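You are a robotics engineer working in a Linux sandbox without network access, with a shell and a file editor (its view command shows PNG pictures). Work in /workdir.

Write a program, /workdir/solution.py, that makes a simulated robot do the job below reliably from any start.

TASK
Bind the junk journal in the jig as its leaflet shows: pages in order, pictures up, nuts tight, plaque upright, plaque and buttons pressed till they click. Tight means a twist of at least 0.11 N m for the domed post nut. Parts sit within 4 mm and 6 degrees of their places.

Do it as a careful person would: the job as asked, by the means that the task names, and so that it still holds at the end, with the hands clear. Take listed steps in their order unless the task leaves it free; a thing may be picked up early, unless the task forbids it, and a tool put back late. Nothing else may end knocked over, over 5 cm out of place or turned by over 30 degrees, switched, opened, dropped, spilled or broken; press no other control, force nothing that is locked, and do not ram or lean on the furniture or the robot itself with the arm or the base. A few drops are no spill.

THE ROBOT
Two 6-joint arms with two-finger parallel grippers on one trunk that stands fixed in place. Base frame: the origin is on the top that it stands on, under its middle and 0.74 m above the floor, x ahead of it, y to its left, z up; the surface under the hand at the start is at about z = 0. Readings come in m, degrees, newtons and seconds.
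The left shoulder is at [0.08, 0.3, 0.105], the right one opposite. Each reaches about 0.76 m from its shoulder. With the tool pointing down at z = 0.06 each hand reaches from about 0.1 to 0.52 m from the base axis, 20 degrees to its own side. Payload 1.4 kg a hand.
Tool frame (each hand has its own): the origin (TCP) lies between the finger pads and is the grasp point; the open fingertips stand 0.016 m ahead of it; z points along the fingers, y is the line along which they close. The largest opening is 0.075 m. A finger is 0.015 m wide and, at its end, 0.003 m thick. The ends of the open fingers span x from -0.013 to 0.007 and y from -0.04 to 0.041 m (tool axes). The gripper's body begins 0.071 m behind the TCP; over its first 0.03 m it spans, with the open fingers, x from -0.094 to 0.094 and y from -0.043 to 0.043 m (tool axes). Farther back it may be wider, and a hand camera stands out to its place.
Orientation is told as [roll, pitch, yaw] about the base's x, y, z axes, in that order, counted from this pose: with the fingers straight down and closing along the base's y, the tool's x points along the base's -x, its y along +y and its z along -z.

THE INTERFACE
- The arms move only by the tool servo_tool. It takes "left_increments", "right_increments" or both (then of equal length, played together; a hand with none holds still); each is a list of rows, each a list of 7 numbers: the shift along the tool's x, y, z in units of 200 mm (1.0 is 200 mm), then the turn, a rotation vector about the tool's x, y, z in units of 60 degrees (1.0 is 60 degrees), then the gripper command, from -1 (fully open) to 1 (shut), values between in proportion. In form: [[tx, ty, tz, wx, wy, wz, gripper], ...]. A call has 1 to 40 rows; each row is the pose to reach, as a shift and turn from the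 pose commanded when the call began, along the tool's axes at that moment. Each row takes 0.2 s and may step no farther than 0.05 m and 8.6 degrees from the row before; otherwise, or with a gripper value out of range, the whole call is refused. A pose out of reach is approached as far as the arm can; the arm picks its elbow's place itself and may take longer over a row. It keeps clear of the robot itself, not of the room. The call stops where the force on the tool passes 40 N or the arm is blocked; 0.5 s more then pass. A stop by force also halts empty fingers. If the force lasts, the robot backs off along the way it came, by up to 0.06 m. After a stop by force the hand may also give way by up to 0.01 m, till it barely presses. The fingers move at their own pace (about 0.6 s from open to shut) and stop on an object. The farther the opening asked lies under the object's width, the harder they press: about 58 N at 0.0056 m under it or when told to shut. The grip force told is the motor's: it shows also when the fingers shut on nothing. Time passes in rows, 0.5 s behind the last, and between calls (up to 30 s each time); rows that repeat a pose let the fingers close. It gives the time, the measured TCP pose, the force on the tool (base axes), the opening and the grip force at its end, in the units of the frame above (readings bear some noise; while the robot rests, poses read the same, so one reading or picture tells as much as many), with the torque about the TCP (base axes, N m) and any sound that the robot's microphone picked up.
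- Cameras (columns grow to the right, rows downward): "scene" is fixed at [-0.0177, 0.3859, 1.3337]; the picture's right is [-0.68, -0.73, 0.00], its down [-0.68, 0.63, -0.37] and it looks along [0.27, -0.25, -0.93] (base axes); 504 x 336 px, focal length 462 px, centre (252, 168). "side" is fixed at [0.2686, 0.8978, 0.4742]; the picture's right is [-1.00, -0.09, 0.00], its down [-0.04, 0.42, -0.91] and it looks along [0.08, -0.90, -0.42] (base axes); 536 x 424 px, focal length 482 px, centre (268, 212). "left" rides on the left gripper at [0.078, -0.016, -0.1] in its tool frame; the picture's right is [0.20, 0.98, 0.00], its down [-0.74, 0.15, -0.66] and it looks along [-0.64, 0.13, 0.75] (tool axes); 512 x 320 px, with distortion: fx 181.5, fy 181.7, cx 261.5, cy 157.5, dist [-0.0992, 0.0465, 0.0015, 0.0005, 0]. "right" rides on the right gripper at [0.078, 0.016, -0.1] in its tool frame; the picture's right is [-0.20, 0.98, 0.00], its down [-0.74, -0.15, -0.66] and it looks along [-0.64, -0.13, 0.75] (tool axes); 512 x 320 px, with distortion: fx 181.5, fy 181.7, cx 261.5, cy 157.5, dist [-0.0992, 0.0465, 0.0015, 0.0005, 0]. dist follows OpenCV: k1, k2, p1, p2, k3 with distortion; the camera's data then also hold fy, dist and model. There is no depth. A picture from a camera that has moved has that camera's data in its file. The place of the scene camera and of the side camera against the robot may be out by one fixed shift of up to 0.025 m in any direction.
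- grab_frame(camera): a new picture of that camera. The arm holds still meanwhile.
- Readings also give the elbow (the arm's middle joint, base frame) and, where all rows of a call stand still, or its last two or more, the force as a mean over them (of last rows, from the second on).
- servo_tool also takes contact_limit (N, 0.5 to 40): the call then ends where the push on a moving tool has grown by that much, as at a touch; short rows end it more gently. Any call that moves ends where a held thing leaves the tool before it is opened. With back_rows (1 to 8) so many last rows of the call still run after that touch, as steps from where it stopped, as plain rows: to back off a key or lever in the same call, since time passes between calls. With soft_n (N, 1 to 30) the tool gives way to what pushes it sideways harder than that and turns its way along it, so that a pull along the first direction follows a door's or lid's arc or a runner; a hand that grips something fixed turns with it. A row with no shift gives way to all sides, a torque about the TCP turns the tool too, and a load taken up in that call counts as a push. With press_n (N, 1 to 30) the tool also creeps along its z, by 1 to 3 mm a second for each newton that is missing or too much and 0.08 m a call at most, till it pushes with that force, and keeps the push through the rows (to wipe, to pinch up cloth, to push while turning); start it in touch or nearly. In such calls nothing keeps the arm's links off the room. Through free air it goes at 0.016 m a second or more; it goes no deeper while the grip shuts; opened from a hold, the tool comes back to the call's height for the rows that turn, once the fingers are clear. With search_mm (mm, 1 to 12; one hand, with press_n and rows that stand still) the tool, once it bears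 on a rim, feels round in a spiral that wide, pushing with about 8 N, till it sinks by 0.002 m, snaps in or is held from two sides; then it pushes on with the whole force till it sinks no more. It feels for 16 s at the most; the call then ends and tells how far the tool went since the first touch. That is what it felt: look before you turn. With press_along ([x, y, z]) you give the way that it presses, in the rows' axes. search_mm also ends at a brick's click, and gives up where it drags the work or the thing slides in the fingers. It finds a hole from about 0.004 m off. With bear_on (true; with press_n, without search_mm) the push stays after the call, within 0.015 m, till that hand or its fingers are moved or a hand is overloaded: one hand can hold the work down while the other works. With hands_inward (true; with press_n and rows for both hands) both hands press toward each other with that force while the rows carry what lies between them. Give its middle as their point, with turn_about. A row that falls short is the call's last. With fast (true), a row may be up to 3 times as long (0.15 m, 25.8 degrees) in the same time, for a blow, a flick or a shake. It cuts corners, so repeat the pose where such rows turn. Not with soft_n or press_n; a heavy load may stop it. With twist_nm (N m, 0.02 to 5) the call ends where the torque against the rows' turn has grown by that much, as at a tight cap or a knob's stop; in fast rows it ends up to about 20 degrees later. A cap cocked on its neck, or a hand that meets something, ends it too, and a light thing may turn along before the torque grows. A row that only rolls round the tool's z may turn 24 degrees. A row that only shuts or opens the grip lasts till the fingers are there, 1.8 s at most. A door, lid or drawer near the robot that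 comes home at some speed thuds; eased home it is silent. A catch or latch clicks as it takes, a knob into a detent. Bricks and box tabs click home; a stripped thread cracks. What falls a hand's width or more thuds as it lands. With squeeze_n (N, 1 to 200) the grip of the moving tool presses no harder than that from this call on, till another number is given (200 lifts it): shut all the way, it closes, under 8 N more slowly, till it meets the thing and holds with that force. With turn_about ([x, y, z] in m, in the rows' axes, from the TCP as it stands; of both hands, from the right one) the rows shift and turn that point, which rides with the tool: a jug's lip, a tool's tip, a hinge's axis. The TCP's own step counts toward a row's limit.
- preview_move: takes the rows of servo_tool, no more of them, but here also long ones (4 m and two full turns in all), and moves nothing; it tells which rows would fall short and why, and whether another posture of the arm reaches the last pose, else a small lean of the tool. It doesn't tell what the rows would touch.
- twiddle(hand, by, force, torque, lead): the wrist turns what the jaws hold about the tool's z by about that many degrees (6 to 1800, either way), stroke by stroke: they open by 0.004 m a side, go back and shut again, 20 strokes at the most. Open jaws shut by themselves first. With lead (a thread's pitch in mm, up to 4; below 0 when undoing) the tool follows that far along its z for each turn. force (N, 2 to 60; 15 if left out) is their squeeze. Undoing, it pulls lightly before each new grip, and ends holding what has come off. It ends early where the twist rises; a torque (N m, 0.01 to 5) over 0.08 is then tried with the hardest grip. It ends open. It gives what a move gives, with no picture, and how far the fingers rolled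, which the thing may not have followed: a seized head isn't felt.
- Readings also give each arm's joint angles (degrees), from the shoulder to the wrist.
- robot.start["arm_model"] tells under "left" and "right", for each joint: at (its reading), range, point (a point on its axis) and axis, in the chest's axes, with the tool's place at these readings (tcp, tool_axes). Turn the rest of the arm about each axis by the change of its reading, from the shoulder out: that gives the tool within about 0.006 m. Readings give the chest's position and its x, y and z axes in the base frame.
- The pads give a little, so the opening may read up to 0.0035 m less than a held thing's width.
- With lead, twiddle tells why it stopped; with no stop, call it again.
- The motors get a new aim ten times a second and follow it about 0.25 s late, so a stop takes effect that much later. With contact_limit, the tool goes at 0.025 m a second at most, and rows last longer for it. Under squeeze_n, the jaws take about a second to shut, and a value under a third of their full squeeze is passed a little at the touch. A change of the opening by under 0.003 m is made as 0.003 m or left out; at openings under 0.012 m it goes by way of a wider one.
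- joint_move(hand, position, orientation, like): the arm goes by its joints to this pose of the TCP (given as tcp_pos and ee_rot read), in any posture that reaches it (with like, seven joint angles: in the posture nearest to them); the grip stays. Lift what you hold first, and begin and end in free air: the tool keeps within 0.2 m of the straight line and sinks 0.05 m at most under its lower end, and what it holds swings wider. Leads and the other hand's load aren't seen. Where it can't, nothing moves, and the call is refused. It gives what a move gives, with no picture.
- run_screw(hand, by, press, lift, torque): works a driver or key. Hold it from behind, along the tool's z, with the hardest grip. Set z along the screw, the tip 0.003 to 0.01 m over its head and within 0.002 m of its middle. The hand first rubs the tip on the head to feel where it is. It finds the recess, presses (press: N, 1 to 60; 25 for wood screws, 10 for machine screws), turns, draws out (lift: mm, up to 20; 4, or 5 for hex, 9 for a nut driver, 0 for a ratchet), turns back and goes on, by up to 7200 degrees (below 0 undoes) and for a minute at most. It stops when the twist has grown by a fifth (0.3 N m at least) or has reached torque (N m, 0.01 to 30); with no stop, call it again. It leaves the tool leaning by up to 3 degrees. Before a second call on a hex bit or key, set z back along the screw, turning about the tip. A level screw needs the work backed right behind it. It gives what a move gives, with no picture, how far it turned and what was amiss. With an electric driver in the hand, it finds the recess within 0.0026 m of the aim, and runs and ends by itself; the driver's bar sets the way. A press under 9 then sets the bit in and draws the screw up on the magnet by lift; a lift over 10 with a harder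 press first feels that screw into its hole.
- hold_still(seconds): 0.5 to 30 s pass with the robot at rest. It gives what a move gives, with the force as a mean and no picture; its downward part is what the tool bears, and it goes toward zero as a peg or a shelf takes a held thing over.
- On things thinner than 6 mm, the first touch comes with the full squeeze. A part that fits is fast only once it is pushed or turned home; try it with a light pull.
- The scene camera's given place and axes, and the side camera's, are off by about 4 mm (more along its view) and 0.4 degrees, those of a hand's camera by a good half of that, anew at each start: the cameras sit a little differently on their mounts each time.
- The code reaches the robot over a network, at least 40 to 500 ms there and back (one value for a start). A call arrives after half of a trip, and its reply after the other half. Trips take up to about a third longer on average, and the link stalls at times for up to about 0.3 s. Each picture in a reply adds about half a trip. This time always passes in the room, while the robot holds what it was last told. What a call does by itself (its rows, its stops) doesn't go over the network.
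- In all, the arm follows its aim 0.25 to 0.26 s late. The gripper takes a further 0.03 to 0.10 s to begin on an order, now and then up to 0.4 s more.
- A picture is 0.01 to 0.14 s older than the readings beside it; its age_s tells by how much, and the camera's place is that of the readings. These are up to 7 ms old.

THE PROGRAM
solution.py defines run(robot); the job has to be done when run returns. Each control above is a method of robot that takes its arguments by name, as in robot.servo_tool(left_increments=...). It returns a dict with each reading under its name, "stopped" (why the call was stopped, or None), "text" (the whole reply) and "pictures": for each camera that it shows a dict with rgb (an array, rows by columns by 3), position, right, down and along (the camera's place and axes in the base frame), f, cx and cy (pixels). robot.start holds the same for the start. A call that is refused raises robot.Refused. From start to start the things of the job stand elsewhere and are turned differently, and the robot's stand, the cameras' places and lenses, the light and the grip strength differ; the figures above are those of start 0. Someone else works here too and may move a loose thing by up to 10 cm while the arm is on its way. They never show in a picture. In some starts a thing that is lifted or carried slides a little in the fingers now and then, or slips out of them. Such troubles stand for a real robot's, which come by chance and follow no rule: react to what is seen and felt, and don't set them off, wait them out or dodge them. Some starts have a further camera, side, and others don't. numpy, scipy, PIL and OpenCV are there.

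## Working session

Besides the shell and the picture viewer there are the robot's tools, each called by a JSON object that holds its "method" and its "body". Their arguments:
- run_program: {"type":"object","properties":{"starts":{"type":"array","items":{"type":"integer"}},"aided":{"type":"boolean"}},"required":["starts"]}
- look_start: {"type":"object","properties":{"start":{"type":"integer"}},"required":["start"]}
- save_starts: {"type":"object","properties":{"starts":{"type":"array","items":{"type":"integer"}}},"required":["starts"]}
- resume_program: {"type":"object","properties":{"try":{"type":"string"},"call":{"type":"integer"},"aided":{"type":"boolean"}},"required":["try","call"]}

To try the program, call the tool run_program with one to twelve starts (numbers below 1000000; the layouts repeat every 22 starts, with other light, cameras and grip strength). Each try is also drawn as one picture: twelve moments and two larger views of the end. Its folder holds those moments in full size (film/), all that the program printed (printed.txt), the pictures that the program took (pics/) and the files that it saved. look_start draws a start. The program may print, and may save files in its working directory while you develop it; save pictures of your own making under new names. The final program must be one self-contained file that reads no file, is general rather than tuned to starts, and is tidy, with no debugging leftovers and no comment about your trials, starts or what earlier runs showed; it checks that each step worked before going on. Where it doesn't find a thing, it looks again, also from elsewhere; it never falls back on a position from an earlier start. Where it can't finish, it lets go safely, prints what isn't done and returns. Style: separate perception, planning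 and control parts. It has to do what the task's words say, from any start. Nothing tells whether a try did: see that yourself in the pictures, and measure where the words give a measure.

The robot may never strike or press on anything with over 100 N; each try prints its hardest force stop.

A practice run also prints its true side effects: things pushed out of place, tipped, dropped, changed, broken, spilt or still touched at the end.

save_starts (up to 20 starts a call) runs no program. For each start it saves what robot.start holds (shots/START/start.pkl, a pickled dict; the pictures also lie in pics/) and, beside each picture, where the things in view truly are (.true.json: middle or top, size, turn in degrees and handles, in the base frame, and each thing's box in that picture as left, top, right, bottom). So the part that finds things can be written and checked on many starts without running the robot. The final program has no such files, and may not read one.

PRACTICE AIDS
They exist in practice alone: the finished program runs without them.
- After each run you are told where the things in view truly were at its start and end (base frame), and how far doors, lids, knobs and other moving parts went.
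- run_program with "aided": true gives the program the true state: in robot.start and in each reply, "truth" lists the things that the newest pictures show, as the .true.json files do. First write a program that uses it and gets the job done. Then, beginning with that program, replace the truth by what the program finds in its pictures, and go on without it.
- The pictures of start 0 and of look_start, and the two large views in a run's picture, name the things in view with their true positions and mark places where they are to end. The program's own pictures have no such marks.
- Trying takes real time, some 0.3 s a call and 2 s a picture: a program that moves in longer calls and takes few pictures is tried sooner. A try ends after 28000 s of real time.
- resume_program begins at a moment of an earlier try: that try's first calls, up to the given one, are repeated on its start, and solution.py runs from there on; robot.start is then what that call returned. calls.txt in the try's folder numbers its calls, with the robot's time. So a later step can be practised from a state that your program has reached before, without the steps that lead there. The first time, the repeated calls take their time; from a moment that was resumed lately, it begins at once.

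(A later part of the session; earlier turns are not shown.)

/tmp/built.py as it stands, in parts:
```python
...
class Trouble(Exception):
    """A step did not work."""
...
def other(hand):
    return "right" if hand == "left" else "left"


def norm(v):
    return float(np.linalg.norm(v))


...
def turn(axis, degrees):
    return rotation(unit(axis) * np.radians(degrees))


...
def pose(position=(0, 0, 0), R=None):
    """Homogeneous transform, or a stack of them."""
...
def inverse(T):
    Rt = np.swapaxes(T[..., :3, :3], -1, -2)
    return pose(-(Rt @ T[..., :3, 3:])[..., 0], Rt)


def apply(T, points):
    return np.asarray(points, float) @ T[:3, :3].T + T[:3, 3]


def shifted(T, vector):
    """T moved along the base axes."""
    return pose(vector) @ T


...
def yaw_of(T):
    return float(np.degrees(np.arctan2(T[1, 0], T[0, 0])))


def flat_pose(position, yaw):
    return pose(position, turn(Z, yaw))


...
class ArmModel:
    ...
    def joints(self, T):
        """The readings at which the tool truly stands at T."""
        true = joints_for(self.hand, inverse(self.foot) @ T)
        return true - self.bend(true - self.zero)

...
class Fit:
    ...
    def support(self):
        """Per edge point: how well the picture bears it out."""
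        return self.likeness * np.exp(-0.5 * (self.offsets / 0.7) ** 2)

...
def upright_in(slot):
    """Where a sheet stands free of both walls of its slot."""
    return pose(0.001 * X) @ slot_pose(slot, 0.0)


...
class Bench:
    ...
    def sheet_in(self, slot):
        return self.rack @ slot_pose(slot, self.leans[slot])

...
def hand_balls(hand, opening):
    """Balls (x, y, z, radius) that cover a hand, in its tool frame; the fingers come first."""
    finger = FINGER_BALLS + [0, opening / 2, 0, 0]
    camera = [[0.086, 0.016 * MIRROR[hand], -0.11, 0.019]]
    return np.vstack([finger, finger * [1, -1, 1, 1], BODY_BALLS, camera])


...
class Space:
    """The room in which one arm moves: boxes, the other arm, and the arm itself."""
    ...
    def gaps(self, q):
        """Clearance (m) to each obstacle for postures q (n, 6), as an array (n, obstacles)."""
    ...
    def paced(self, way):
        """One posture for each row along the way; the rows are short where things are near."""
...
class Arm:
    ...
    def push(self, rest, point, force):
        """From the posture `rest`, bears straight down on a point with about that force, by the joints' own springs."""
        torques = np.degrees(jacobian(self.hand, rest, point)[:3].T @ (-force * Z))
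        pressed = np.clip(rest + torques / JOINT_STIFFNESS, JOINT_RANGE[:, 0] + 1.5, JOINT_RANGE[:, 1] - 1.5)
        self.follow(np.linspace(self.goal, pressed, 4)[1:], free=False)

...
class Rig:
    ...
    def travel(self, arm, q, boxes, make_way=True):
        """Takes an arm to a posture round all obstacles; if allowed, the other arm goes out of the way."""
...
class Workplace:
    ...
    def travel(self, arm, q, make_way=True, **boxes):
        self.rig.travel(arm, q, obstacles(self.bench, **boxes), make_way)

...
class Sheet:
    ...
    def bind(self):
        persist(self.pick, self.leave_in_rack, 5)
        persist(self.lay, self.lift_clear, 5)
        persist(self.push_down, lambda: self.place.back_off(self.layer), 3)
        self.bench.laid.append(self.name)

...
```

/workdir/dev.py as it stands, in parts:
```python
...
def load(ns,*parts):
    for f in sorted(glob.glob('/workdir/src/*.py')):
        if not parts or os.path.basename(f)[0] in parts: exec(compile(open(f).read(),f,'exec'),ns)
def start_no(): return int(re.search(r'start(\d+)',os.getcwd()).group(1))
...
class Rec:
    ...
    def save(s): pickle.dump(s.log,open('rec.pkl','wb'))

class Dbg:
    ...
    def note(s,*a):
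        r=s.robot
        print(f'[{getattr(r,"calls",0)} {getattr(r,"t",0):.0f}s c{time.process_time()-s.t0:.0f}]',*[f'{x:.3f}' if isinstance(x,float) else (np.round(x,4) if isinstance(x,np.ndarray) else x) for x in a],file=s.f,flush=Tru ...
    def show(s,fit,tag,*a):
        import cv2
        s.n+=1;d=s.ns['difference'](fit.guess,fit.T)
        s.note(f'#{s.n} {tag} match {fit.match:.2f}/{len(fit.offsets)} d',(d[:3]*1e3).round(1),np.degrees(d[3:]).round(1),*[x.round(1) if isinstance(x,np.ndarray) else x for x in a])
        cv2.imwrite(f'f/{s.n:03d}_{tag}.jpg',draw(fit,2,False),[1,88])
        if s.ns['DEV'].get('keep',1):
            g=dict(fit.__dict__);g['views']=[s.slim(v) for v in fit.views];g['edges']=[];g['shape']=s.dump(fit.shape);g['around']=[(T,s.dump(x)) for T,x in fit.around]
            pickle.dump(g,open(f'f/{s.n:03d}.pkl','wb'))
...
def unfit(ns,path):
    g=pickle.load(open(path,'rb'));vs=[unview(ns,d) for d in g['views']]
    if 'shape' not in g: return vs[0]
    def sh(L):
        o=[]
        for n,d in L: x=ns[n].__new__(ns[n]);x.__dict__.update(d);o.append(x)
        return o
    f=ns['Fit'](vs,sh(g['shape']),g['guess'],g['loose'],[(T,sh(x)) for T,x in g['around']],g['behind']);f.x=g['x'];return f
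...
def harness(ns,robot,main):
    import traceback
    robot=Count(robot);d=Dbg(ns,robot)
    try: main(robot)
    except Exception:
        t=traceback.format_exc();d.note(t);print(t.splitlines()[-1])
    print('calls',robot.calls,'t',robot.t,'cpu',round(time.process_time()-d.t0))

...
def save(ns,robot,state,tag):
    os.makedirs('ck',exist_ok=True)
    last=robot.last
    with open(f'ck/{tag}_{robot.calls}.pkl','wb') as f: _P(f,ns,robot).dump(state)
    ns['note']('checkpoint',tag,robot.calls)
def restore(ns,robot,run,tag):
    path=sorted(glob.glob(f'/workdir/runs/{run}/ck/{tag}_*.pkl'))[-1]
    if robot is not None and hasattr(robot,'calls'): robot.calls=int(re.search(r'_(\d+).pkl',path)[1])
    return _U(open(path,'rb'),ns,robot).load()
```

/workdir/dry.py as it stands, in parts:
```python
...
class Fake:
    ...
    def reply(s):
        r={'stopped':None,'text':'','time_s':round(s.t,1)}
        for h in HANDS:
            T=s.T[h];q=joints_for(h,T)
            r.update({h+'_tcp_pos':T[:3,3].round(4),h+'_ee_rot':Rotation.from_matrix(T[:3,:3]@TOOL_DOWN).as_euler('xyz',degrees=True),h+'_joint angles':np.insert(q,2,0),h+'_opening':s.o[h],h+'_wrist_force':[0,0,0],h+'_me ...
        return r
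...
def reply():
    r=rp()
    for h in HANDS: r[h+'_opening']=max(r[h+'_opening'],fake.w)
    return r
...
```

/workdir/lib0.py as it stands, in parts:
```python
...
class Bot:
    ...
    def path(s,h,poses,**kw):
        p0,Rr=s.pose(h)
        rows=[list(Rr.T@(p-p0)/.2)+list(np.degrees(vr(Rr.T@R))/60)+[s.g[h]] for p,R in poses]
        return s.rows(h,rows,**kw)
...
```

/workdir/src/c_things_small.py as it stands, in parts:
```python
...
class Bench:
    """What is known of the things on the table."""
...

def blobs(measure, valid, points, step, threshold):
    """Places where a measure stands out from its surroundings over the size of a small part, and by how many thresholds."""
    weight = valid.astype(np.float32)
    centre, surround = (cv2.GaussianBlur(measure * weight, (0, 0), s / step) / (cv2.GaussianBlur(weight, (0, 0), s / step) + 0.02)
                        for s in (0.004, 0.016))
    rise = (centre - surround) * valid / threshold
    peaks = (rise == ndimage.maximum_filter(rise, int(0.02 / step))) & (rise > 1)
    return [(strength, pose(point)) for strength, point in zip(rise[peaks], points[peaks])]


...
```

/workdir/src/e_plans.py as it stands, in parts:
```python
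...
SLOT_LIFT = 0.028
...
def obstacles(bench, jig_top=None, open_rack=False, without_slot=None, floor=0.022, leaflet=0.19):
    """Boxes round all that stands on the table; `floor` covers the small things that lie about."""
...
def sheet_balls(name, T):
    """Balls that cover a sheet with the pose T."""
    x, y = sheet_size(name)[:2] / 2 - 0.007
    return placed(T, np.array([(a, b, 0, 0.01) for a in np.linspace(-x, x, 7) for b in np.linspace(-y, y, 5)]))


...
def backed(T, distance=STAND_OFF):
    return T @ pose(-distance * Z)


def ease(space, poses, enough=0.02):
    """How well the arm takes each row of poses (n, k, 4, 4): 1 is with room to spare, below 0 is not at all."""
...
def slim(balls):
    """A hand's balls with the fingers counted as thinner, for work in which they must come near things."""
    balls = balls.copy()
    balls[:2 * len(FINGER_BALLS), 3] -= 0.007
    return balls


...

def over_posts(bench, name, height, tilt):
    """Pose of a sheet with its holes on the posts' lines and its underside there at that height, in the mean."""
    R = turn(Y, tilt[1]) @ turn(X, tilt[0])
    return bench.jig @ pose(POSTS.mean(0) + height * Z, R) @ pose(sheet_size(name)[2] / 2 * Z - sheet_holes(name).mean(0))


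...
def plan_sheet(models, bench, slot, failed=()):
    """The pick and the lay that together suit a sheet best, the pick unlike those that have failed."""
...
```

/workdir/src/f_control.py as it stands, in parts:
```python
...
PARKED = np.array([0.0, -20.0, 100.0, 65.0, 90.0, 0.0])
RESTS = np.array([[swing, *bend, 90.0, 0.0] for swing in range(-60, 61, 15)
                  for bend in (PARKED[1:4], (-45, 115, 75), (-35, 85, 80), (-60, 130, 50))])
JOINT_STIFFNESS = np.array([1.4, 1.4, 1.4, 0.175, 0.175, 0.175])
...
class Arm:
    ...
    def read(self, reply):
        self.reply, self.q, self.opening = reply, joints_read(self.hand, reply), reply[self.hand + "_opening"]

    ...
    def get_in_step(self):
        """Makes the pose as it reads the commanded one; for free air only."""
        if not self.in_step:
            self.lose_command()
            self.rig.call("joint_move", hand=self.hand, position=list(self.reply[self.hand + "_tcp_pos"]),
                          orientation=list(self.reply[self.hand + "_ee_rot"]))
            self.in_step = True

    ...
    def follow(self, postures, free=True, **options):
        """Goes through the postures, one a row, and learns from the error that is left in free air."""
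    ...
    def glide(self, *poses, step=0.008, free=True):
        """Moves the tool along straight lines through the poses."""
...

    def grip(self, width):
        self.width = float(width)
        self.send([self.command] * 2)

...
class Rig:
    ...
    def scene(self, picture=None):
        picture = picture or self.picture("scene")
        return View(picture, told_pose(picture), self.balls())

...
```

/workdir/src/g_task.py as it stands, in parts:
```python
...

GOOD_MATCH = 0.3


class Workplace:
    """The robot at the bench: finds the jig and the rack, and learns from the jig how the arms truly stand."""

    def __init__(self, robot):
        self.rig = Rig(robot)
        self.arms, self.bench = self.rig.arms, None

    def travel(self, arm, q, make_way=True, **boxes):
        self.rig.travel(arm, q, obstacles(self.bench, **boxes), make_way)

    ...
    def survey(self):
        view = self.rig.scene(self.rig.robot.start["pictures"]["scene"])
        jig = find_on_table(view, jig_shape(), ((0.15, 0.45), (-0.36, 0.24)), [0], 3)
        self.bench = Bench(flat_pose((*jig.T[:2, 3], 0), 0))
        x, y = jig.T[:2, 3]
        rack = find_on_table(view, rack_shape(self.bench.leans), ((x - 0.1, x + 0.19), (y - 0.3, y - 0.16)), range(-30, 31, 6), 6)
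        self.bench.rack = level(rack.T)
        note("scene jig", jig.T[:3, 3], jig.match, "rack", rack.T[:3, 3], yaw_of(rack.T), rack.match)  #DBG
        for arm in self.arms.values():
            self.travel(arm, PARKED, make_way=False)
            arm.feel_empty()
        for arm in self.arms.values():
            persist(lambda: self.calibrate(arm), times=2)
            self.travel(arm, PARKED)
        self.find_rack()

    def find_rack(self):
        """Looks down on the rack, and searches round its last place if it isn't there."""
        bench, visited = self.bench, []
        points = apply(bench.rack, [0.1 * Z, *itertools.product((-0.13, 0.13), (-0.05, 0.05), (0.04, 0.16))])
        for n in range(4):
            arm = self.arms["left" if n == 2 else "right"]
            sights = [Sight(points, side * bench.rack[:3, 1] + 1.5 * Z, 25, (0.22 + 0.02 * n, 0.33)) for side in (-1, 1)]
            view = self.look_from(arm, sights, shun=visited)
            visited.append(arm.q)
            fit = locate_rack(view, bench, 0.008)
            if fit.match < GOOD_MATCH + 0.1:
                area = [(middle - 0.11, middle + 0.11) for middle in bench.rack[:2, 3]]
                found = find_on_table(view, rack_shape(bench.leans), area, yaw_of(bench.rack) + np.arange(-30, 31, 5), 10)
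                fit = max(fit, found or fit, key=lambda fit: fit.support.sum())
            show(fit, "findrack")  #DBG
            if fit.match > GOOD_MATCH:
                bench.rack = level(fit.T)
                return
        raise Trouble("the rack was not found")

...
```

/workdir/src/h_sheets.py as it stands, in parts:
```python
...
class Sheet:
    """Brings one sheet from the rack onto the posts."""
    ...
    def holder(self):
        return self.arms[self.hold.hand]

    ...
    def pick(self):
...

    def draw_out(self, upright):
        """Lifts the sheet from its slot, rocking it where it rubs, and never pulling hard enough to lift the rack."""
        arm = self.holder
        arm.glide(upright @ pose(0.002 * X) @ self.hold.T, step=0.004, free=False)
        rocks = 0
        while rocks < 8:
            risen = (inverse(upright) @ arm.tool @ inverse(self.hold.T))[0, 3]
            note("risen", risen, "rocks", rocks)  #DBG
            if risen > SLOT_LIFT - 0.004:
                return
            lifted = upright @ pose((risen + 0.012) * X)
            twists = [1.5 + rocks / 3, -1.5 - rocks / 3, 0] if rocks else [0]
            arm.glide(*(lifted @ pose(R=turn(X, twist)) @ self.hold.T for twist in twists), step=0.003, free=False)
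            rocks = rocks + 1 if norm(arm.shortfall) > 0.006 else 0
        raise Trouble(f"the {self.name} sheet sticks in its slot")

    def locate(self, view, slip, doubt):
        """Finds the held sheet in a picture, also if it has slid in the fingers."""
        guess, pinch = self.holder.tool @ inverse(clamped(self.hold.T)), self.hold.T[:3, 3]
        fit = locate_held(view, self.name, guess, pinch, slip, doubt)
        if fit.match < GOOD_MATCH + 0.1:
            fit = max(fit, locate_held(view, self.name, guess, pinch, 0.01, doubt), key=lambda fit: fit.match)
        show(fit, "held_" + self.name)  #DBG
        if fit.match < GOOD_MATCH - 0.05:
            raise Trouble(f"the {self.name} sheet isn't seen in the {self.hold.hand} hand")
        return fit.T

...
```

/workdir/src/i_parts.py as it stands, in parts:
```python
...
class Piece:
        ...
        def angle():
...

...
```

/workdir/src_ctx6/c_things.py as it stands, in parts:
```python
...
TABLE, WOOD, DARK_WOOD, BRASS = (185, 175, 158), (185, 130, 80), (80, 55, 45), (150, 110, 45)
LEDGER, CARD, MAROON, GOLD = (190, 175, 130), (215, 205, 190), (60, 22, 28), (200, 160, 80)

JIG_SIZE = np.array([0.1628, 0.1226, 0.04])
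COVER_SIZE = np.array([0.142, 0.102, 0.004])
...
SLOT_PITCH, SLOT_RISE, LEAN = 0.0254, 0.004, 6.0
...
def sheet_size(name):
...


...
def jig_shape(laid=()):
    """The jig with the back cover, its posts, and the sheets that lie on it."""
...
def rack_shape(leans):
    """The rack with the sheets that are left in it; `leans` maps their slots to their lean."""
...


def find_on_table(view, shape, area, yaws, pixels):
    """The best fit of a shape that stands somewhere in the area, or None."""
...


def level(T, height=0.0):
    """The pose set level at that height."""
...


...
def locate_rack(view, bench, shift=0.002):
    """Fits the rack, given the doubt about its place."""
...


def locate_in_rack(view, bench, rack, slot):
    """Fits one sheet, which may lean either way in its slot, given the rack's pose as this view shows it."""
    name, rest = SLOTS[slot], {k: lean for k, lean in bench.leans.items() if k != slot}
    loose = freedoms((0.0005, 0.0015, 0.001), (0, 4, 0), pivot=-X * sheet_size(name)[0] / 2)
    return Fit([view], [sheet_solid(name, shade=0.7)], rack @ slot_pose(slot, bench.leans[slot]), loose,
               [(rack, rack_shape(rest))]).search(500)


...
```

```bash
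cd /workdir; cp -r src /tmp/src_024; python - <<'E'
import re
def sub(path,old,new,count=1):
    s=open(path).read();assert s.count(old)>=1,(path,old);open(path,'w').write(s.replace(old,new,count))
# ---- A: survey
sub('src/g_task.py','''        view = self.rig.scene(self.rig.robot.start["pictures"]["scene"])
        jig = find_on_table(view, jig_shape(), ((0.15, 0.45), (-0.36, 0.24)), [0], 3)
        self.bench = Bench(flat_pose((*jig.T[:2, 3], 0), 0))
        x, y = jig.T[:2, 3]
        rack = find_on_table(view, rack_shape(self.bench.leans), ((x - 0.1, x + 0.19), (y - 0.3, y - 0.16)), range(-30, 31, 6), 6)
        self.bench.rack = level(rack.T)
        note("scene jig", jig.T[:3, 3], jig.match, "rack", rack.T[:3, 3], yaw_of(rack.T), rack.match)  #DBG
        for arm''','''        self.bench = self.overlook()
        for arm''')
sub('src/g_task.py','''    def find_rack(self):''','''    def overlook(self):
        """Finds the jig and the rack from above; the arms go up and aside if they may be hiding them."""
        bench = find_bench(self.rig.scene(self.rig.robot.start["pictures"]["scene"]))
        for swings in ((-50, 0), (20, 0), (-70, 30)):
            if bench is None:
                for arm, swing in zip(self.arms.values(), swings):
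                    arm.rise(swing)
                bench = find_bench(self.rig.scene())
        if bench is None:
            raise Trouble("the jig and the rack were not found")
        return bench

    def find_rack(self):''')
sub('src/g_task.py','''            fit = locate_rack(view, bench, 0.008)
            if fit.match < GOOD_MATCH + 0.1:
                area = [(middle - 0.11, middle + 0.11) for middle in bench.rack[:2, 3]]
                found = find_on_table(view, rack_shape(bench.leans), area, yaw_of(bench.rack) + np.arange(-30, 31, 5), 10)
                fit = max(fit, found or fit, key=lambda fit: fit.support.sum())
            show(fit, "findrack")  #DBG
            if fit.match > GOOD_MATCH:
                bench.rack = level(fit.T)
                return
''','''            fit, leans = search_rack(view, bench)
            show(fit, "findrack", leans)  #DBG
            if fit.match > GOOD_MATCH:
                bench.rack, bench.leans = level(fit.T), leans
                return
''')
sub('src/g_task.py','''GOOD_MATCH = 0.3


class Workplace''','''
class Workplace''')
sub('src/c_things.py','''LEDGER, CARD, MAROON, GOLD = (190, 175, 130), (215, 205, 190), (60, 22, 28), (200, 160, 80)
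''','''LEDGER, CARD, MAROON, GOLD = (190, 175, 130), (215, 205, 190), (60, 22, 28), (200, 160, 80)
GOOD_MATCH = 0.3
''')
sub('src/c_things.py','''def locate_in_rack(''','''def search_rack(view, bench):
    """The best fit of the rack at or round its last place, and how its sheets lean in that fit."""
    found = [(locate_rack(view, bench, 0.008), bench.leans)]
    if found[0][0].match < GOOD_MATCH + 0.1:
        area, yaws = [(middle - 0.11, middle + 0.11) for middle in bench.rack[:2, 3]], yaw_of(bench.rack) + np.arange(-30, 31, 5)
        for lean in (LEAN, -LEAN):
            leans = dict.fromkeys(bench.leans, lean)
            found.append((find_on_table(view, rack_shape(leans), area, yaws, 10), leans))
    return max((each for each in found if each[0]), key=lambda each: each[0].support.sum())


def locate_in_rack(''')
sub('src/c_things_small.py','''def blobs(measure''','''def find_bench(view):
    """The bench as a picture of the whole scene shows it, or None if the jig or the rack isn't seen well."""
    jig = find_on_table(view, jig_shape(), ((0.15, 0.45), (-0.36, 0.24)), [0], 3)
    note("scene jig", jig.T[:3, 3], jig.match)  #DBG
    if jig is None or jig.match < GOOD_MATCH - 0.03:
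        return None
    x, y = jig.T[:2, 3]
    bench = Bench(flat_pose((x, y, 0), 0))
    rack = find_on_table(view, rack_shape(bench.leans), ((x - 0.1, x + 0.19), (y - 0.3, y - 0.16)), range(-30, 31, 6), 6)
    show(rack, "scene_rack", rack.T[:3, 3] * 1e3, yaw_of(rack.T))  #DBG
    if rack is None or rack.match < GOOD_MATCH - 0.03:
        return None
    bench.rack = level(rack.T)
    return bench


def blobs(measure''')
sub('src/f_control.py','''RESTS = np.array([[swing, *bend, 90.0, 0.0] for swing in range(-60, 61, 15)
                  for bend in (PARKED[1:4], (-45, 115, 75), (-35, 85, 80), (-60, 130, 50))])''','''RAISED = np.array([0.0, -35.0, 85.0, 80.0, 90.0, 0.0])
RESTS = np.array([[swing, *bend, 90.0, 0.0] for swing in range(-60, 61, 15)
                  for bend in (PARKED[1:4], (-45, 115, 75), RAISED[1:4], (-60, 130, 50))])''')
sub('src/f_control.py','''    def grip(self, width):''','''    def rise(self, swing):
        """Lifts the hand high above all that may stand on the table, and then swings the arm to that angle."""
        self.get_in_step()
        lifted = np.r_[self.q[0], max(self.q[1] - 25, RAISED[1]), self.q[2:]]
        way = [self.q, lifted, np.r_[self.q[0], RAISED[1:]], np.r_[swing, RAISED[1:]]]
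        self.follow(Space(self.model, self.carried, []).paced(way))

    def grip(self, width):''')
# ---- D: drawing out
s=open('src/h_sheets.py').read()
a=s.index('    def draw_out(');b=s.index('    def locate(self')
s=s[:a]+'''    def draw_out(self, upright):
        """Lifts the sheet from its slot, rocking it on its corners if it sticks, and never pulling hard enough to lift the rack."""
        arm, foot = self.holder, pose(-sheet_size(self.name)[0] / 2 * X)
        arm.glide(upright @ pose(0.002 * X) @ self.hold.T, step=0.004, free=False)
        sway, before = 0, -1.0
        for _ in range(16):
            risen = (inverse(upright) @ arm.tool @ inverse(self.hold.T) @ foot)[0, 3] - foot[0, 3]
            note("risen", risen, "sway", sway, arm.reply[arm.hand + "_wrist_force"], arm.reply[arm.hand + "_wrist_torque"])  #DBG
            if risen > SLOT_LIFT - 0.004:
                return
            sway, before = min(sway + 2 * (risen < before + 0.003), 8), risen
            lifted = upright @ pose((risen + 0.012 + 0.0005 * sway) * X) @ foot
            rocking = [lifted @ pose(R=turn(Z, angle)) @ inverse(foot) for angle in (sway, -sway, 0)]
            arm.glide(*(sheet @ self.hold.T for sheet in rocking[2 * (sway == 0):]), step=0.004, free=False)
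        raise Trouble(f"the {self.name} sheet sticks in its slot")

'''+s[b:]
open('src/h_sheets.py','w').write(s)
E
cat > solution.py <<'E'
import os;os.environ['OPENBLAS_NUM_THREADS']='1'
import sys;sys.path.insert(0,'/workdir')
import dev
DEV={}
dev.load(globals());cv2.setNumThreads(1)
def main(robot):
    place=Workplace(robot);place.survey()
    dev.save(globals(),robot,place,'cal')
    if dev.start_no()%22==1:
        s=Sheet(place,'ledger');s.slot=2
        s.pick()
        s.holder.glide(shifted(s.holder.tool,0.001*Z))
        place.find_rack()
def run(robot): dev.harness(globals(),robot,main)
E
python - <<'E'
import sys,dev,numpy as np
G={'DEV':{}};dev.load(G);globals().update(G)
pl=dev.restore(G,None,'024_start45','s8');b=pl.bench;print(b.leans)
import time
for n in (105,106,107,108):
    f=dev.unfit(G,f'runs/024_start45/f/{n}.pkl');t=time.time();fit,leans=search_rack(f.views[0],b);print(n,fit.match,len(fit.offsets),leans,fit.T[:2,3],yaw_of(fit.T),time.time()-t)
E
```

```text
Traceback (most recent call last):
  File "<stdin>", line 3, in <module>
  File "/workdir/dev.py", line 112, in restore
    path=sorted(glob.glob(f'/workdir/runs/{run}/ck/{tag}_*.pkl'))[-1]
         ~~~~~~~~~~~~~~~~~~~~~~~~~~~~~~~~~~~~~~~~~~~~~~~~~~~~~~~~^^^^
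IndexError: list index out of range
```

{"method": "run_program", "body": {"starts": [1,45,23,46]}}

```text
start 1: the program ran to its end; ended at 197 s after 68 calls; force stops 0; side effects: jj page6 is still touched; picture: runs/026_start1/film.png
truly, at the start (base frame, m): blue card page middle [0.373, -0.212, 0.098], turned -83.0 degrees; ledger page middle [0.222, -0.234, 0.074], turned -83.0 degrees; red card page middle [0.449, -0.203, 0.11], turned -83.0 degrees; green card page middle [0.323, -0.219, 0.09], turned -83.0 degrees; ledger page middle [0.247, -0.229, 0.078], turned -83.0 degrees; pink card page middle [0.424, -0.206, 0.106], turned -83.0 degrees; ledger page middle [0.267, -0.226, 0.082], turned -83.0 degrees; yellow card page middle [0.348, -0.215, 0.094], turned -83.0 degrees; purple card page middle [0.399, -0.209, 0.102], turned -83.0 degrees; ledger page middle [0.298, -0.224, 0.086], turned -83.0 degrees; front cover middle [0.466, -0.198, 0.117], turned -82.0 degrees; spine strip middle [0.31, 0.275, 0.018], turned -90.0 degrees; brass washer middle [0.35, 0.195, 0.018], turned 90.0 degrees; brass washer middle [0.305, 0.195, 0.018], turned 90.0 degrees; domed post nut middle [0.389, 0.128, 0.009], turned 15.0 degrees; snap button middle [0.091, 0.093, 0.004], turned -178.0 degrees
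truly, at the end (base frame, m): blue card page middle [0.364, -0.203, 0.098], turned -85.0 degrees; ledger page middle [0.212, -0.221, 0.074], turned -85.0 degrees; red card page middle [0.441, -0.196, 0.11], turned -85.0 degrees; green card page middle [0.314, -0.209, 0.09], turned -85.0 degrees; ledger page middle [0.238, -0.218, 0.078], turned -85.0 degrees; pink card page middle [0.415, -0.198, 0.106], turned -85.0 degrees; ledger page middle [0.253, -0.114, 0.151], turned -83.0 degrees; yellow card page middle [0.339, -0.205, 0.094], turned -85.0 degrees; purple card page middle [0.39, -0.201, 0.102], turned -85.0 degrees; ledger page middle [0.289, -0.214, 0.086], turned -85.0 degrees; front cover middle [0.458, -0.191, 0.117], turned -84.0 degrees; spine strip middle [0.31, 0.275, 0.018], turned -90.0 degrees; domed post nut middle [0.389, 0.128, 0.009], turned 15.0 degrees; snap button middle [0.091, 0.093, 0.004], turned -178.0 degrees; domed post nut middle [0.238, 0.125, 0.009], turned -147.0 degrees; snap button middle [0.079, -0.003, 0.004], turned 66.0 degrees
calls 68 t 196.7 cpu 16

start 45: the program ran to its end; ended at 178 s after 65 calls; force stops 0; side effects: jj page6 is still touched; picture: runs/026_start45/film.png
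truly, at the start (base frame, m): blue card page middle [0.373, -0.211, 0.098], turned -83.0 degrees; ledger page middle [0.222, -0.233, 0.074], turned -83.0 degrees; red card page middle [0.449, -0.202, 0.11], turned -83.0 degrees; green card page middle [0.323, -0.218, 0.09], turned -83.0 degrees; ledger page middle [0.247, -0.228, 0.078], turned -83.0 degrees; pink card page middle [0.424, -0.205, 0.106], turned -83.0 degrees; ledger page middle [0.266, -0.225, 0.082], turned -83.0 degrees; yellow card page middle [0.348, -0.214, 0.094], turned -83.0 degrees; purple card page middle [0.399, -0.208, 0.102], turned -83.0 degrees; ledger page middle [0.298, -0.223, 0.086], turned -83.0 degrees; front cover middle [0.466, -0.198, 0.117], turned -82.0 degrees; spine strip middle [0.31, 0.275, 0.018], turned -90.0 degrees; brass washer middle [0.35, 0.195, 0.018], turned 90.0 degrees; brass washer middle [0.305, 0.195, 0.018], turned 90.0 degrees; domed post nut middle [0.389, 0.128, 0.009], turned 15.0 degrees; snap button middle [0.091, 0.093, 0.004], turned -178.0 degrees
truly, at the end (base frame, m): blue card page middle [0.359, -0.199, 0.098], turned -86.0 degrees; ledger page middle [0.207, -0.213, 0.074], turned -86.0 degrees; red card page middle [0.435, -0.195, 0.11], turned -86.0 degrees; green card page middle [0.308, -0.203, 0.09], turned -86.0 degrees; ledger page middle [0.232, -0.211, 0.078], turned -86.0 degrees; pink card page middle [0.41, -0.196, 0.106], turned -86.0 degrees; ledger page middle [0.252, -0.217, 0.088], turned -86.0 degrees; yellow card page middle [0.333, -0.2, 0.094], turned -86.0 degrees; purple card page middle [0.384, -0.199, 0.102], turned -86.0 degrees; ledger page middle [0.283, -0.209, 0.086], turned -86.0 degrees; front cover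 middle [0.452, -0.189, 0.117], turned -85.0 degrees; spine strip middle [0.31, 0.275, 0.018], turned -90.0 degrees; brass washer middle [0.35, 0.195, 0.018], turned 90.0 degrees; brass washer middle [0.305, 0.195, 0.018], turned 90.0 degrees; domed post nut middle [0.389, 0.128, 0.009], turned 15.0 degrees; snap button middle [0.091, 0.093, 0.004], turned -178.0 degrees
<run_path>.Trouble: the ledger sheet sticks in its slot
calls 65 t 177.6 cpu 11

start 23: the program ran to its end; ended at 183 s after 69 calls; force stops 0; side effects: jj page6 is still touched; picture: runs/026_start23/film.png
truly, at the start (base frame, m): blue card page middle [0.373, -0.212, 0.098], turned -83.0 degrees; ledger page middle [0.221, -0.233, 0.074], turned -83.0 degrees; red card page middle [0.449, -0.203, 0.11], turned -83.0 degrees; green card page middle [0.322, -0.219, 0.09], turned -83.0 degrees; ledger page middle [0.247, -0.228, 0.078], turned -83.0 degrees; pink card page middle [0.424, -0.206, 0.106], turned -83.0 degrees; ledger page middle [0.266, -0.225, 0.082], turned -83.0 degrees; yellow card page middle [0.348, -0.215, 0.094], turned -83.0 degrees; purple card page middle [0.398, -0.209, 0.102], turned -83.0 degrees; ledger page middle [0.297, -0.224, 0.086], turned -83.0 degrees; front cover middle [0.466, -0.199, 0.117], turned -82.0 degrees; spine strip middle [0.31, 0.275, 0.018], turned -90.0 degrees; brass washer middle [0.35, 0.195, 0.018], turned 90.0 degrees; brass washer middle [0.305, 0.195, 0.018], turned 90.0 degrees; domed post nut middle [0.389, 0.128, 0.009], turned 15.0 degrees; snap button middle [0.091, 0.093, 0.004], turned -178.0 degrees
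truly, at the end (base frame, m): blue card page middle [0.362, -0.202, 0.098], turned -86.0 degrees; ledger page middle [0.209, -0.216, 0.074], turned -86.0 degrees; red card page middle [0.438, -0.196, 0.11], turned -86.0 degrees; green card page middle [0.311, -0.206, 0.09], turned -86.0 degrees; ledger page middle [0.235, -0.212, 0.078], turned -86.0 degrees; pink card page middle [0.413, -0.198, 0.106], turned -86.0 degrees; ledger page middle [0.253, -0.109, 0.15], turned -84.0 degrees; yellow card page middle [0.336, -0.203, 0.094], turned -86.0 degrees; purple card page middle [0.387, -0.2, 0.102], turned -86.0 degrees; ledger page middle [0.286, -0.21, 0.086], turned -86.0 degrees; front cover middle [0.455, -0.192, 0.117], turned -85.0 degrees; spine strip middle [0.31, 0.275, 0.018], turned -90.0 degrees; brass washer middle [0.35, 0.195, 0.018], turned 90.0 degrees; brass washer middle [0.305, 0.195, 0.018], turned 90.0 degrees; domed post nut middle [0.389, 0.128, 0.009], turned 15.0 degrees; snap button middle [0.091, 0.093, 0.004], turned -178.0 degrees
calls 69 t 182.4 cpu 11

start 46: the program ran to its end; ended at 119 s after 44 calls; force stops 0; side effects: none; picture: runs/026_start46/film.png
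truly, at the start (base frame, m): blue card page middle [0.349, -0.134, 0.098], turned -92.0 degrees; ledger page middle [0.196, -0.129, 0.074], turned -92.0 degrees; red card page middle [0.426, -0.137, 0.11], turned -92.0 degrees; green card page middle [0.298, -0.132, 0.09], turned -92.0 degrees; ledger page middle [0.222, -0.129, 0.078], turned -92.0 degrees; pink card page middle [0.4, -0.136, 0.106], turned -92.0 degrees; ledger page middle [0.247, -0.13, 0.082], turned -92.0 degrees; yellow card page middle [0.324, -0.133, 0.094], turned -92.0 degrees; purple card page middle [0.375, -0.135, 0.102], turned -92.0 degrees; ledger page middle [0.273, -0.131, 0.086], turned -92.0 degrees; front cover middle [0.45, -0.138, 0.117], turned -92.0 degrees; spine strip middle [0.406, 0.37, 0.018], turned -90.0 degrees; brass washer middle [0.446, 0.29, 0.018], turned 90.0 degrees; brass washer middle [0.401, 0.29, 0.018], turned 90.0 degrees; domed post nut middle [0.275, 0.413, 0.01], turned 178.0 degrees; snap button middle [0.469, 0.105, 0.004], turned 117.0 degrees
truly, at the end (base frame, m): blue card page middle [0.349, -0.134, 0.098], turned -92.0 degrees; ledger page middle [0.196, -0.129, 0.074], turned -92.0 degrees; red card page middle [0.426, -0.137, 0.11], turned -92.0 degrees; green card page middle [0.298, -0.132, 0.09], turned -92.0 degrees; ledger page middle [0.222, -0.129, 0.078], turned -92.0 degrees; pink card page middle [0.4, -0.136, 0.106], turned -92.0 degrees; ledger page middle [0.247, -0.13, 0.082], turned -92.0 degrees; yellow card page middle [0.324, -0.133, 0.094], turned -92.0 degrees; purple card page middle [0.375, -0.135, 0.102], turned -92.0 degrees; ledger page middle [0.273, -0.131, 0.086], turned -92.0 degrees; front cover middle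 [0.45, -0.138, 0.117], turned -92.0 degrees; spine strip middle [0.406, 0.37, 0.018], turned -90.0 degrees; brass washer middle [0.446, 0.29, 0.018], turned 90.0 degrees; brass washer middle [0.401, 0.29, 0.018], turned 90.0 degrees; domed post nut middle [0.275, 0.413, 0.01], turned 178.0 degrees; snap button middle [0.469, 0.105, 0.004], turned 117.0 degrees
calls 44 t 118.5 cpu 9
```

```bash
cd /workdir; for s in 1 45 23; do grep -E "risen|slot|scene" runs/026_start$s/log.txt | cut -c1-140; echo; done; grep -E "scene|cal " runs/026_start46/log.txt | cut -c1-140; ls runs/024_start45/ck
```

```text
[0 0s c1] scene jig [0.2313 0.0497 0.0017] 0.411
[0 0s c2] #1 scene_rack match 0.29/517 d [  1.6 -23.3   2.1] [ 0.   0.  12.2] [ 357.2 -207.8    2.1] 6.196
[45 124s c15] #18 slot match 0.52/96 d [-0.  -0.   5.4] [ 0.  -4.4 -0. ] 2
[49 130s c15] risen 0.001 sway 0 [2.6, -3.5, -0.1] [-0.02, 0.13, -0.02]
[50 132s c15] risen 0.002 sway 0 [0.2, 0.8, -4.6] [-0.59, 0.02, -0.14]
[51 134s c15] risen 0.003 sway 2 [4.5, -6.6, -1.6] [-0.31, 0.02, -0.08]
[52 137s c15] risen 0.003 sway 4 [1.4, -4.8, -3.2] [-0.31, -0.03, -0.07]
[53 141s c15] risen 0.003 sway 6 [4.1, -6.3, -0.4] [-0.31, -0.05, -0.06]
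[54 146s c15] risen 0.004 sway 8 [2.4, -5.0, -3.6] [-0.34, -0.01, -0.11]
[55 150s c15] risen 0.004 sway 8 [2.5, -4.4, -1.0] [-0.31, -0.05, -0.13]
[56 155s c15] risen 0.004 sway 8 [2.3, -5.0, -2.2] [-0.33, 0.03, -0.11]
[57 159s c15] risen 0.004 sway 8 [2.3, -4.8, -3.0] [-0.34, -0.03, -0.12]
[58 164s c16] risen 0.005 sway 8 [2.5, -6.4, -2.1] [-0.32, -0.03, -0.1]
[59 169s c16] risen 0.005 sway 8 [3.0, -7.5, 0.0] [0.42, 0.09, -0.15]
[60 173s c16] risen 0.006 sway 8 [2.7, -5.9, -1.0] [0.11, 0.03, -0.18]
[61 178s c16] risen 0.007 sway 8 [2.6, -5.8, -0.5] [0.09, 0.06, -0.18]
[62 183s c16] risen 0.007 sway 8 [2.9, -6.8, -1.3] [0.09, 0.05, -0.16]
[63 187s c16] risen 0.024 sway 8 [2.2, -5.8, 2.0] [0.04, 0.04, 0.0]

[0 0s c1] scene jig [0.2227 0.0512 0.0026] 0.405
[0 0s c3] #1 scene_rack match 0.38/571 d [0.9 1.2 3.2] [0. 0. 1.] [ 345.1 -206.5    3.2] 6.980
[45 110s c10] #18 slot match 0.42/93 d [0.  0.  5.8] [ 0.  -4.7 -0. ] 2
[49 115s c10] risen 0.001 sway 0 [0.9, 0.5, 0.6] [0.06, 0.21, -0.06]
[50 116s c10] risen 0.001 sway 0 [0.4, 0.8, -5.8] [-0.57, 0.03, -0.13]
[51 118s c10] risen 0.002 sway 2 [2.4, -5.2, -1.4] [-0.21, 0.03, -0.12]
[52 121s c10] risen 0.002 sway 4 [1.5, -3.7, -2.4] [-0.31, -0.06, -0.05]
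[53 125s c10] risen 0.003 sway 6 [2.2, -5.8, -1.2] [-0.27, -0.06, -0.04]
[54 129s c11] risen 0.003 sway 8 [1.5, -5.5, -2.2] [-0.28, -0.01, -0.1]
[55 134s c11] risen 0.005 sway 8 [1.5, -5.1, -2.4] [-0.32, 0.0, -0.06]
[56 138s c11] risen 0.005 sway 8 [1.4, -5.3, -2.4] [-0.35, -0.05, -0.12]
[57 142s c11] risen 0.006 sway 8 [1.4, -4.6, -2.4] [-0.36, -0.04, -0.14]
[58 147s c11] risen 0.006 sway 8 [2.1, -5.1, -2.0] [-0.27, -0.01, -0.08]
[59 151s c11] risen 0.007 sway 8 [0.8, -5.8, -1.2] [0.2, 0.03, -0.17]
[60 156s c11] risen 0.008 sway 8 [0.9, -5.2, 0.1] [0.11, 0.04, -0.19]
[61 160s c11] risen 0.008 sway 8 [0.6, -2.9, -2.8] [0.15, 0.04, -0.26]
[62 164s c11] risen 0.009 sway 8 [2.4, -6.0, 0.1] [0.14, 0.08, -0.25]
[63 169s c11] risen 0.010 sway 8 [1.1, -5.3, -0.2] [0.18, 0.06, -0.22]
[64 173s c11] risen 0.010 sway 8 [2.1, -6.5, 0.9] [0.25, 0.07, -0.25]
    raise Trouble(f"the {self.name} sheet sticks in its slot")
<run_path>.Trouble: the ledger sheet sticks in its slot

[0 0s c1] scene jig [0.2363 0.0301 0.0023] 0.444
[0 0s c2] #1 scene_rack match 0.38/513 d [ -3.2 -20.2   3.6] [ 0.  0. 13.] [ 359.9 -227.6    3.6] 6.975
[45 109s c10] #18 slot match 0.48/88 d [-0.  -0.   5.4] [-0.  -4.3  0. ] 2
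[49 114s c10] risen 0.001 sway 0 [2.4, -3.5, 0.2] [-0.01, 0.17, -0.02]
[50 116s c10] risen 0.001 sway 0 [-2.2, 3.9, -5.5] [-0.51, 0.05, -0.14]
[51 118s c10] risen 0.001 sway 2 [3.0, -4.6, -2.9] [-0.35, 0.03, -0.09]
[52 121s c10] risen 0.001 sway 4 [0.8, -1.5, -3.8] [-0.29, -0.05, -0.1]
[53 124s c10] risen 0.002 sway 6 [1.7, -3.8, -2.0] [-0.38, -0.01, -0.03]
[54 129s c10] risen 0.003 sway 8 [2.4, -5.2, -3.4] [-0.37, 0.02, -0.13]
[55 133s c10] risen 0.004 sway 8 [2.8, -5.7, -3.1] [-0.36, -0.01, -0.13]
[56 138s c10] risen 0.005 sway 8 [3.1, -5.2, -1.1] [-0.33, 0.01, -0.16]
[57 142s c10] risen 0.005 sway 8 [3.1, -7.6, -2.0] [-0.41, 0.01, -0.14]
[58 147s c10] risen 0.007 sway 8 [3.1, -6.6, -1.0] [0.3, 0.11, -0.2]
[59 151s c10] risen 0.007 sway 8 [3.5, -6.9, -0.4] [0.29, 0.05, -0.23]
[60 156s c10] risen 0.008 sway 8 [3.2, -6.9, 0.2] [0.27, 0.07, -0.22]
[61 160s c10] risen 0.009 sway 8 [2.0, -4.3, 0.6] [0.09, 0.06, -0.24]
[62 165s c10] risen 0.009 sway 8 [2.9, -4.6, 0.8] [0.15, 0.04, -0.21]
[63 169s c10] risen 0.019 sway 8 [0.9, -4.4, 1.5] [0.09, 0.03, 0.01]
[64 174s c10] risen 0.031 sway 8 [2.3, -6.1, 0.8] [0.14, -0.07, 0.02]

[0 0s c1] scene jig [ 0.4964 -0.2619  0.0003] 0.138
[5 10s c1] scene jig [ 0.3185  0.1335 -0.    ] 0.351
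[5 10s c2] #1 scene_rack match 0.46/105 d [-3.1  1.  -0.6] [0.  0.  2.9] [ 319.6 -145.7   -0.6] -3.141
[13 27s c2] #2 cal match 0.60/418 d [ -7.3  13.6 -10.6] [ 1.7  1.9 -3.5] left
[15 33s c3] #3 cal match 0.53/422 d [6.9 3.4 4.4] [ 0.5  0.6 -0.5] left
[17 38s c3] #4 cal match 0.46/524 d [4.5 4.2 0.4] [-0.1 -0.2  0.4] left
[19 41s c4] #5 cal match 0.45/436 d [ 0.4 -0.5  0.8] [-0.6  0.5  0.3] left
[21 45s c4] #6 cal match 0.55/434 d [0.4 1.7 0.2] [0.1 0.4 0.1] left
[24 57s c4] #7 cal match 0.64/502 d [-0.7  0.   1.1] [ 0.5  0.3 -0.2] left
[26 62s c5] #8 cal match 0.52/549 d [0.6 0.5 0.4] [0.1 0.1 0.2] left
[29 73s c5] #9 cal match 0.55/432 d [ 4.1 -1.5  7.5] [2.1 1.  0.1] right
[31 76s c6] #10 cal match 0.56/456 d [ 1.5 -0.7  0.8] [ 0.3  0.6 -0.1] right
[33 84s c7] #11 cal match 0.44/539 d [-2.5  0.  -2.6] [-0.   0.4  0.2] right
[35 89s c7] #12 cal match 0.45/478 d [ 1.6 -0.4 -0.9] [-0.   0.3 -0.3] right
[37 94s c7] #13 cal match 0.41/535 d [ 1.3 -0.7  0.4] [ 0.3 -0.3 -0.2] right
[39 103s c8] #14 cal match 0.52/472 d [1.2 0.6 1.2] [0.  0.  0.3] right
[41 108s c8] #15 cal match 0.53/502 d [-0.4 -0.6  1.5] [ 0.4  0.4 -0.2] right
[44 118s c9] checkpoint cal 44
s0_41.pkl
s1_100.pkl
s2_154.pkl
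s3_213.pkl
s4_265.pkl
s5_321.pkl
s6_377.pkl
s7_496.pkl
```

```bash
cd /workdir; python - <<'E'
import re
def sub(path,old,new,count=1):
    s=open(path).read();assert s.count(old)>=1,(path,old);open(path,'w').write(s.replace(old,new,count))
s=open('src/h_sheets.py').read()
a=s.index('    def draw_out(');b=s.index('    def locate(self')
s=s[:a]+'''    def draw_out(self, upright):
        """Lifts the sheet from its slot; one that sticks is pulled harder while the free hand holds the rack down."""
        arm, helper = self.holder, self.arms[other(self.hold.hand)]
        arm.glide(upright @ pose(0.002 * X) @ self.hold.T, step=0.004, free=False)
        if self.pull(upright, 0.012, 0.0008, 3):
            return
        arm.glide(shifted(arm.tool, -0.002 * Z), free=False)
        space = self.place.rig.space(helper, obstacles(self.bench, open_rack=True))
        above, on = plan_hold_down(space, self.bench, self.slot)
        helper.grip(0.0)
        self.place.travel(helper, helper.model.joints(above), make_way=False, open_rack=True)
        helper.glide(on, step=0.005, free=False)
        helper.push(helper.goal, apply(on, FINGER_REACH * Z), 20)
        note("held down", helper.reply[helper.hand + "_wrist_force"], (inverse(self.bench.rack) @ on)[:3, 2:].T)  #DBG
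        try:
            if not self.pull(upright, 0.02, 0.004, 8):
                raise Trouble(f"the {self.name} sheet sticks in its slot")
        except Trouble:
            arm.glide(shifted(arm.tool, -0.002 * Z), free=False)
            raise
        finally:
            helper.glide(on, above, free=False)
            self.place.travel(helper, PARKED, make_way=False, open_rack=True)

    def pull(self, upright, lead, more, tries):
        """Pulls the sheet up with the command `lead` ahead; where it stalls, it is rocked and pulled by `more`."""
        arm, foot = self.holder, pose(-sheet_size(self.name)[0] / 2 * X)
        stalls, before = 0, -1.0
        while stalls <= tries:
            risen = (inverse(upright @ foot) @ arm.tool @ inverse(self.hold.T) @ foot)[0, 3]
            note("risen", risen, "stalls", stalls, *(a.reply[a.hand + "_wrist_force"] for a in self.arms.values()), arm.reply[arm.hand + "_wrist_torque"])  #DBG
            if risen > SLOT_LIFT - 0.004:
                return True
            stalls, before = stalls + (risen < before + 0.003), max(risen, before)
            lifted, sway = upright @ pose((risen + lead + more * min(stalls, 5)) * X) @ foot, min(1.5 * stalls, 5)
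            rocking = [lifted @ pose(R=turn(Z, angle)) @ inverse(foot) for angle in ((sway, -sway, 0) if sway else (0,))]
            arm.glide(*(sheet @ self.hold.T for sheet in rocking), step=0.004, free=False)
        return False

'''+s[b:]
open('src/h_sheets.py','w').write(s)
sub('src/e_plans.py','''def over_posts(''','''def plan_hold_down(space, bench, slot):
    """Poses over and on the rack's top for shut fingers that hold it down near a slot."""
    spots = np.array([(x, y, RACK_SIZE[2] + x * SLOT_RISE / SLOT_PITCH)
                      for x in (np.arange(len(SLOTS) - 1) - 4.5) * SLOT_PITCH for y in (-0.04, -0.02, 0, 0.02, 0.04)])
    attitudes = Rotation.random(3000, random_state=0).as_matrix()
    poses = bench.rack @ (pose(spots[:, None], attitudes[attitudes[:, 2, 2] < -0.75]) @ pose(-FINGER_REACH * Z)).reshape(-1, 4, 4)
    away = np.linalg.norm((poses[:, :3, 3] - bench.sheet_in(slot)[:3, 3])[:, :2], axis=1)
    poses, away = poses[away < 0.09], away[away < 0.09]
    space.carried = slim(hand_balls(space.model.hand, 0))
    merits = ease(space, np.stack([backed(poses), backed(poses, 0.012)], 1))
    if merits.max() < 0.4:
        raise Trouble("there is no room to hold the rack down")
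    on = poses[np.argmax(merits - 4 * away - poses[:, 2, 2])]
    return backed(on), shifted(on, -0.003 * Z)


def over_posts(''')
E
cat > t43.py <<'E'
import sys,dev,numpy as np,time
G={'DEV':{}};dev.load(G);globals().update(G)
pl=dev.restore(G,None,'024_start45','s6');b=pl.bench;print(b.leans)
failed=[]
for k in range(4):
    (hold,way),_=plan_sheet(pl.rig.models,b,2,failed);failed.append(hold)
    arm=pl.arms[hold.hand];arm.q=arm.model.joints(b.rack@upright_in(2)@hold.T);arm.load=sheet_balls('ledger',inverse(hold.T));arm.opening=0
    h=pl.arms[other(hold.hand)];h.q=PARKED;h.load=NO_BALLS;t=time.time()
    sp=pl.rig.space(h,obstacles(b,open_rack=True))
    try:
        above,on=plan_hold_down(sp,b,2)
        print(hold.hand,hold.T[:3,3],hold.T[:3,2],'->',apply(inverse(b.rack)@on,FINGER_REACH*Z),on[:3,2],h.model.joints(on).round(),sp.gaps(h.model.joints(on)[None])[0,-1],time.time()-t)
    except Trouble as e: print(hold.hand,hold.T[:3,3],hold.T[:3,2],e)
pl=dev.restore(G,None,'024_start45','s7');b=pl.bench
for n in (105,106,107,108):
    f=dev.unfit(G,f'runs/024_start45/f/{n}.pkl');t=time.time();fit,leans=search_rack(f.views[0],b);print(n,fit.match,len(fit.offsets),leans,fit.T[:2,3],yaw_of(fit.T),time.time()-t)
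E
python t43.py
```

```text
{2: 6.0, 3: 6.0, 5: 6.0, 7: 6.0, 10: 6.0}
left [0.052 0.044 0.   ] [-0.5   -0.866  0.   ] -> [-0.1143 -0.      0.024 ] [ 0.3629 -0.2188 -0.9058] [ 66. -20. 149.  52. 115. -75.] 0.011958066007016873 3.0327506065368652
left [0.052 0.044 0.   ] [-0.5   -0.866  0.   ] -> [-0.1143 -0.      0.024 ] [ 0.3629 -0.2188 -0.9058] [ 66. -20. 149.  52. 115. -75.] 0.011958066007016873 2.1594557762145996
left [0.052 0.044 0.   ] [-0.5   -0.866  0.   ] -> [-0.1143 -0.      0.024 ] [ 0.3629 -0.2188 -0.9058] [ 66. -20. 149.  52. 115. -75.] 0.011958066007016873 2.1600394248962402
left [0.052 0.044 0.   ] [-0.5   -0.866  0.   ] -> [-0.1143 -0.      0.024 ] [ 0.3629 -0.2188 -0.9058] [ 66. -20. 149.  52. 115. -75.] 0.011958066007016873 2.3318023681640625
105 0.3268706748177482 364 {3: -6.0, 5: -6.0, 7: -6.0, 10: -6.0} [ 0.3163 -0.1958] 4.803906511496699 3.5237433910369873
106 0.41208853553857205 317 {3: -6.0, 5: -6.0, 7: -6.0, 10: -6.0} [ 0.3164 -0.1948] 5.196798744931968 3.6834347248077393
107 0.3349319882274646 231 {3: -6.0, 5: -6.0, 7: -6.0, 10: -6.0} [ 0.313  -0.1972] 4.92552610208032 3.0042331218719482
108 0.3781272215635949 289 {3: -6.0, 5: -6.0, 7: -6.0, 10: -6.0} [ 0.3153 -0.1999] 4.270471440518017 2.872361421585083
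```

```bash
cd /workdir; sed -i 's/on = poses\[np.argmax(merits - 4 \* away - poses\[:, 2, 2\])\]/on = poses[np.argmax(2 * merits - 4 * away - poses[:, 2, 2])]/; s/poses\[away < 0.09\], away\[away < 0.09\]/poses[away < 0.1], away[away < 0.1]/; s/attitudes\[:, 2, 2\] < -0.75/attitudes[:, 2, 2] < -0.6/; s/Rotation.random(3000, random_state=0)/Rotation.random(2500, random_state=0)/' src/e_plans.py; python t43.py | head -2
cat > solution.py <<'E'
import os;os.environ['OPENBLAS_NUM_THREADS']='1'
import sys;sys.path.insert(0,'/workdir')
import dev
DEV={}
dev.load(globals());cv2.setNumThreads(1)
def main(robot):
    place=Workplace(robot);place.survey()
    for n in range(2): Sheet(place,'ledger').bind()
    dev.save(globals(),robot,place,'two')
    s=Sheet(place,'ledger')
    s.pick()
def run(robot): dev.harness(globals(),robot,main)
E
```

```text
{2: 6.0, 3: 6.0, 5: 6.0, 7: 6.0, 10: 6.0}
left [0.052 0.044 0.   ] [-0.5   -0.866  0.   ] -> [-0.1143 -0.02    0.024 ] [ 0.1802  0.4216 -0.8887] [  8. -40. 151.  52.  67. -91.] 0.01226628386113438 3.5419583320617676
```

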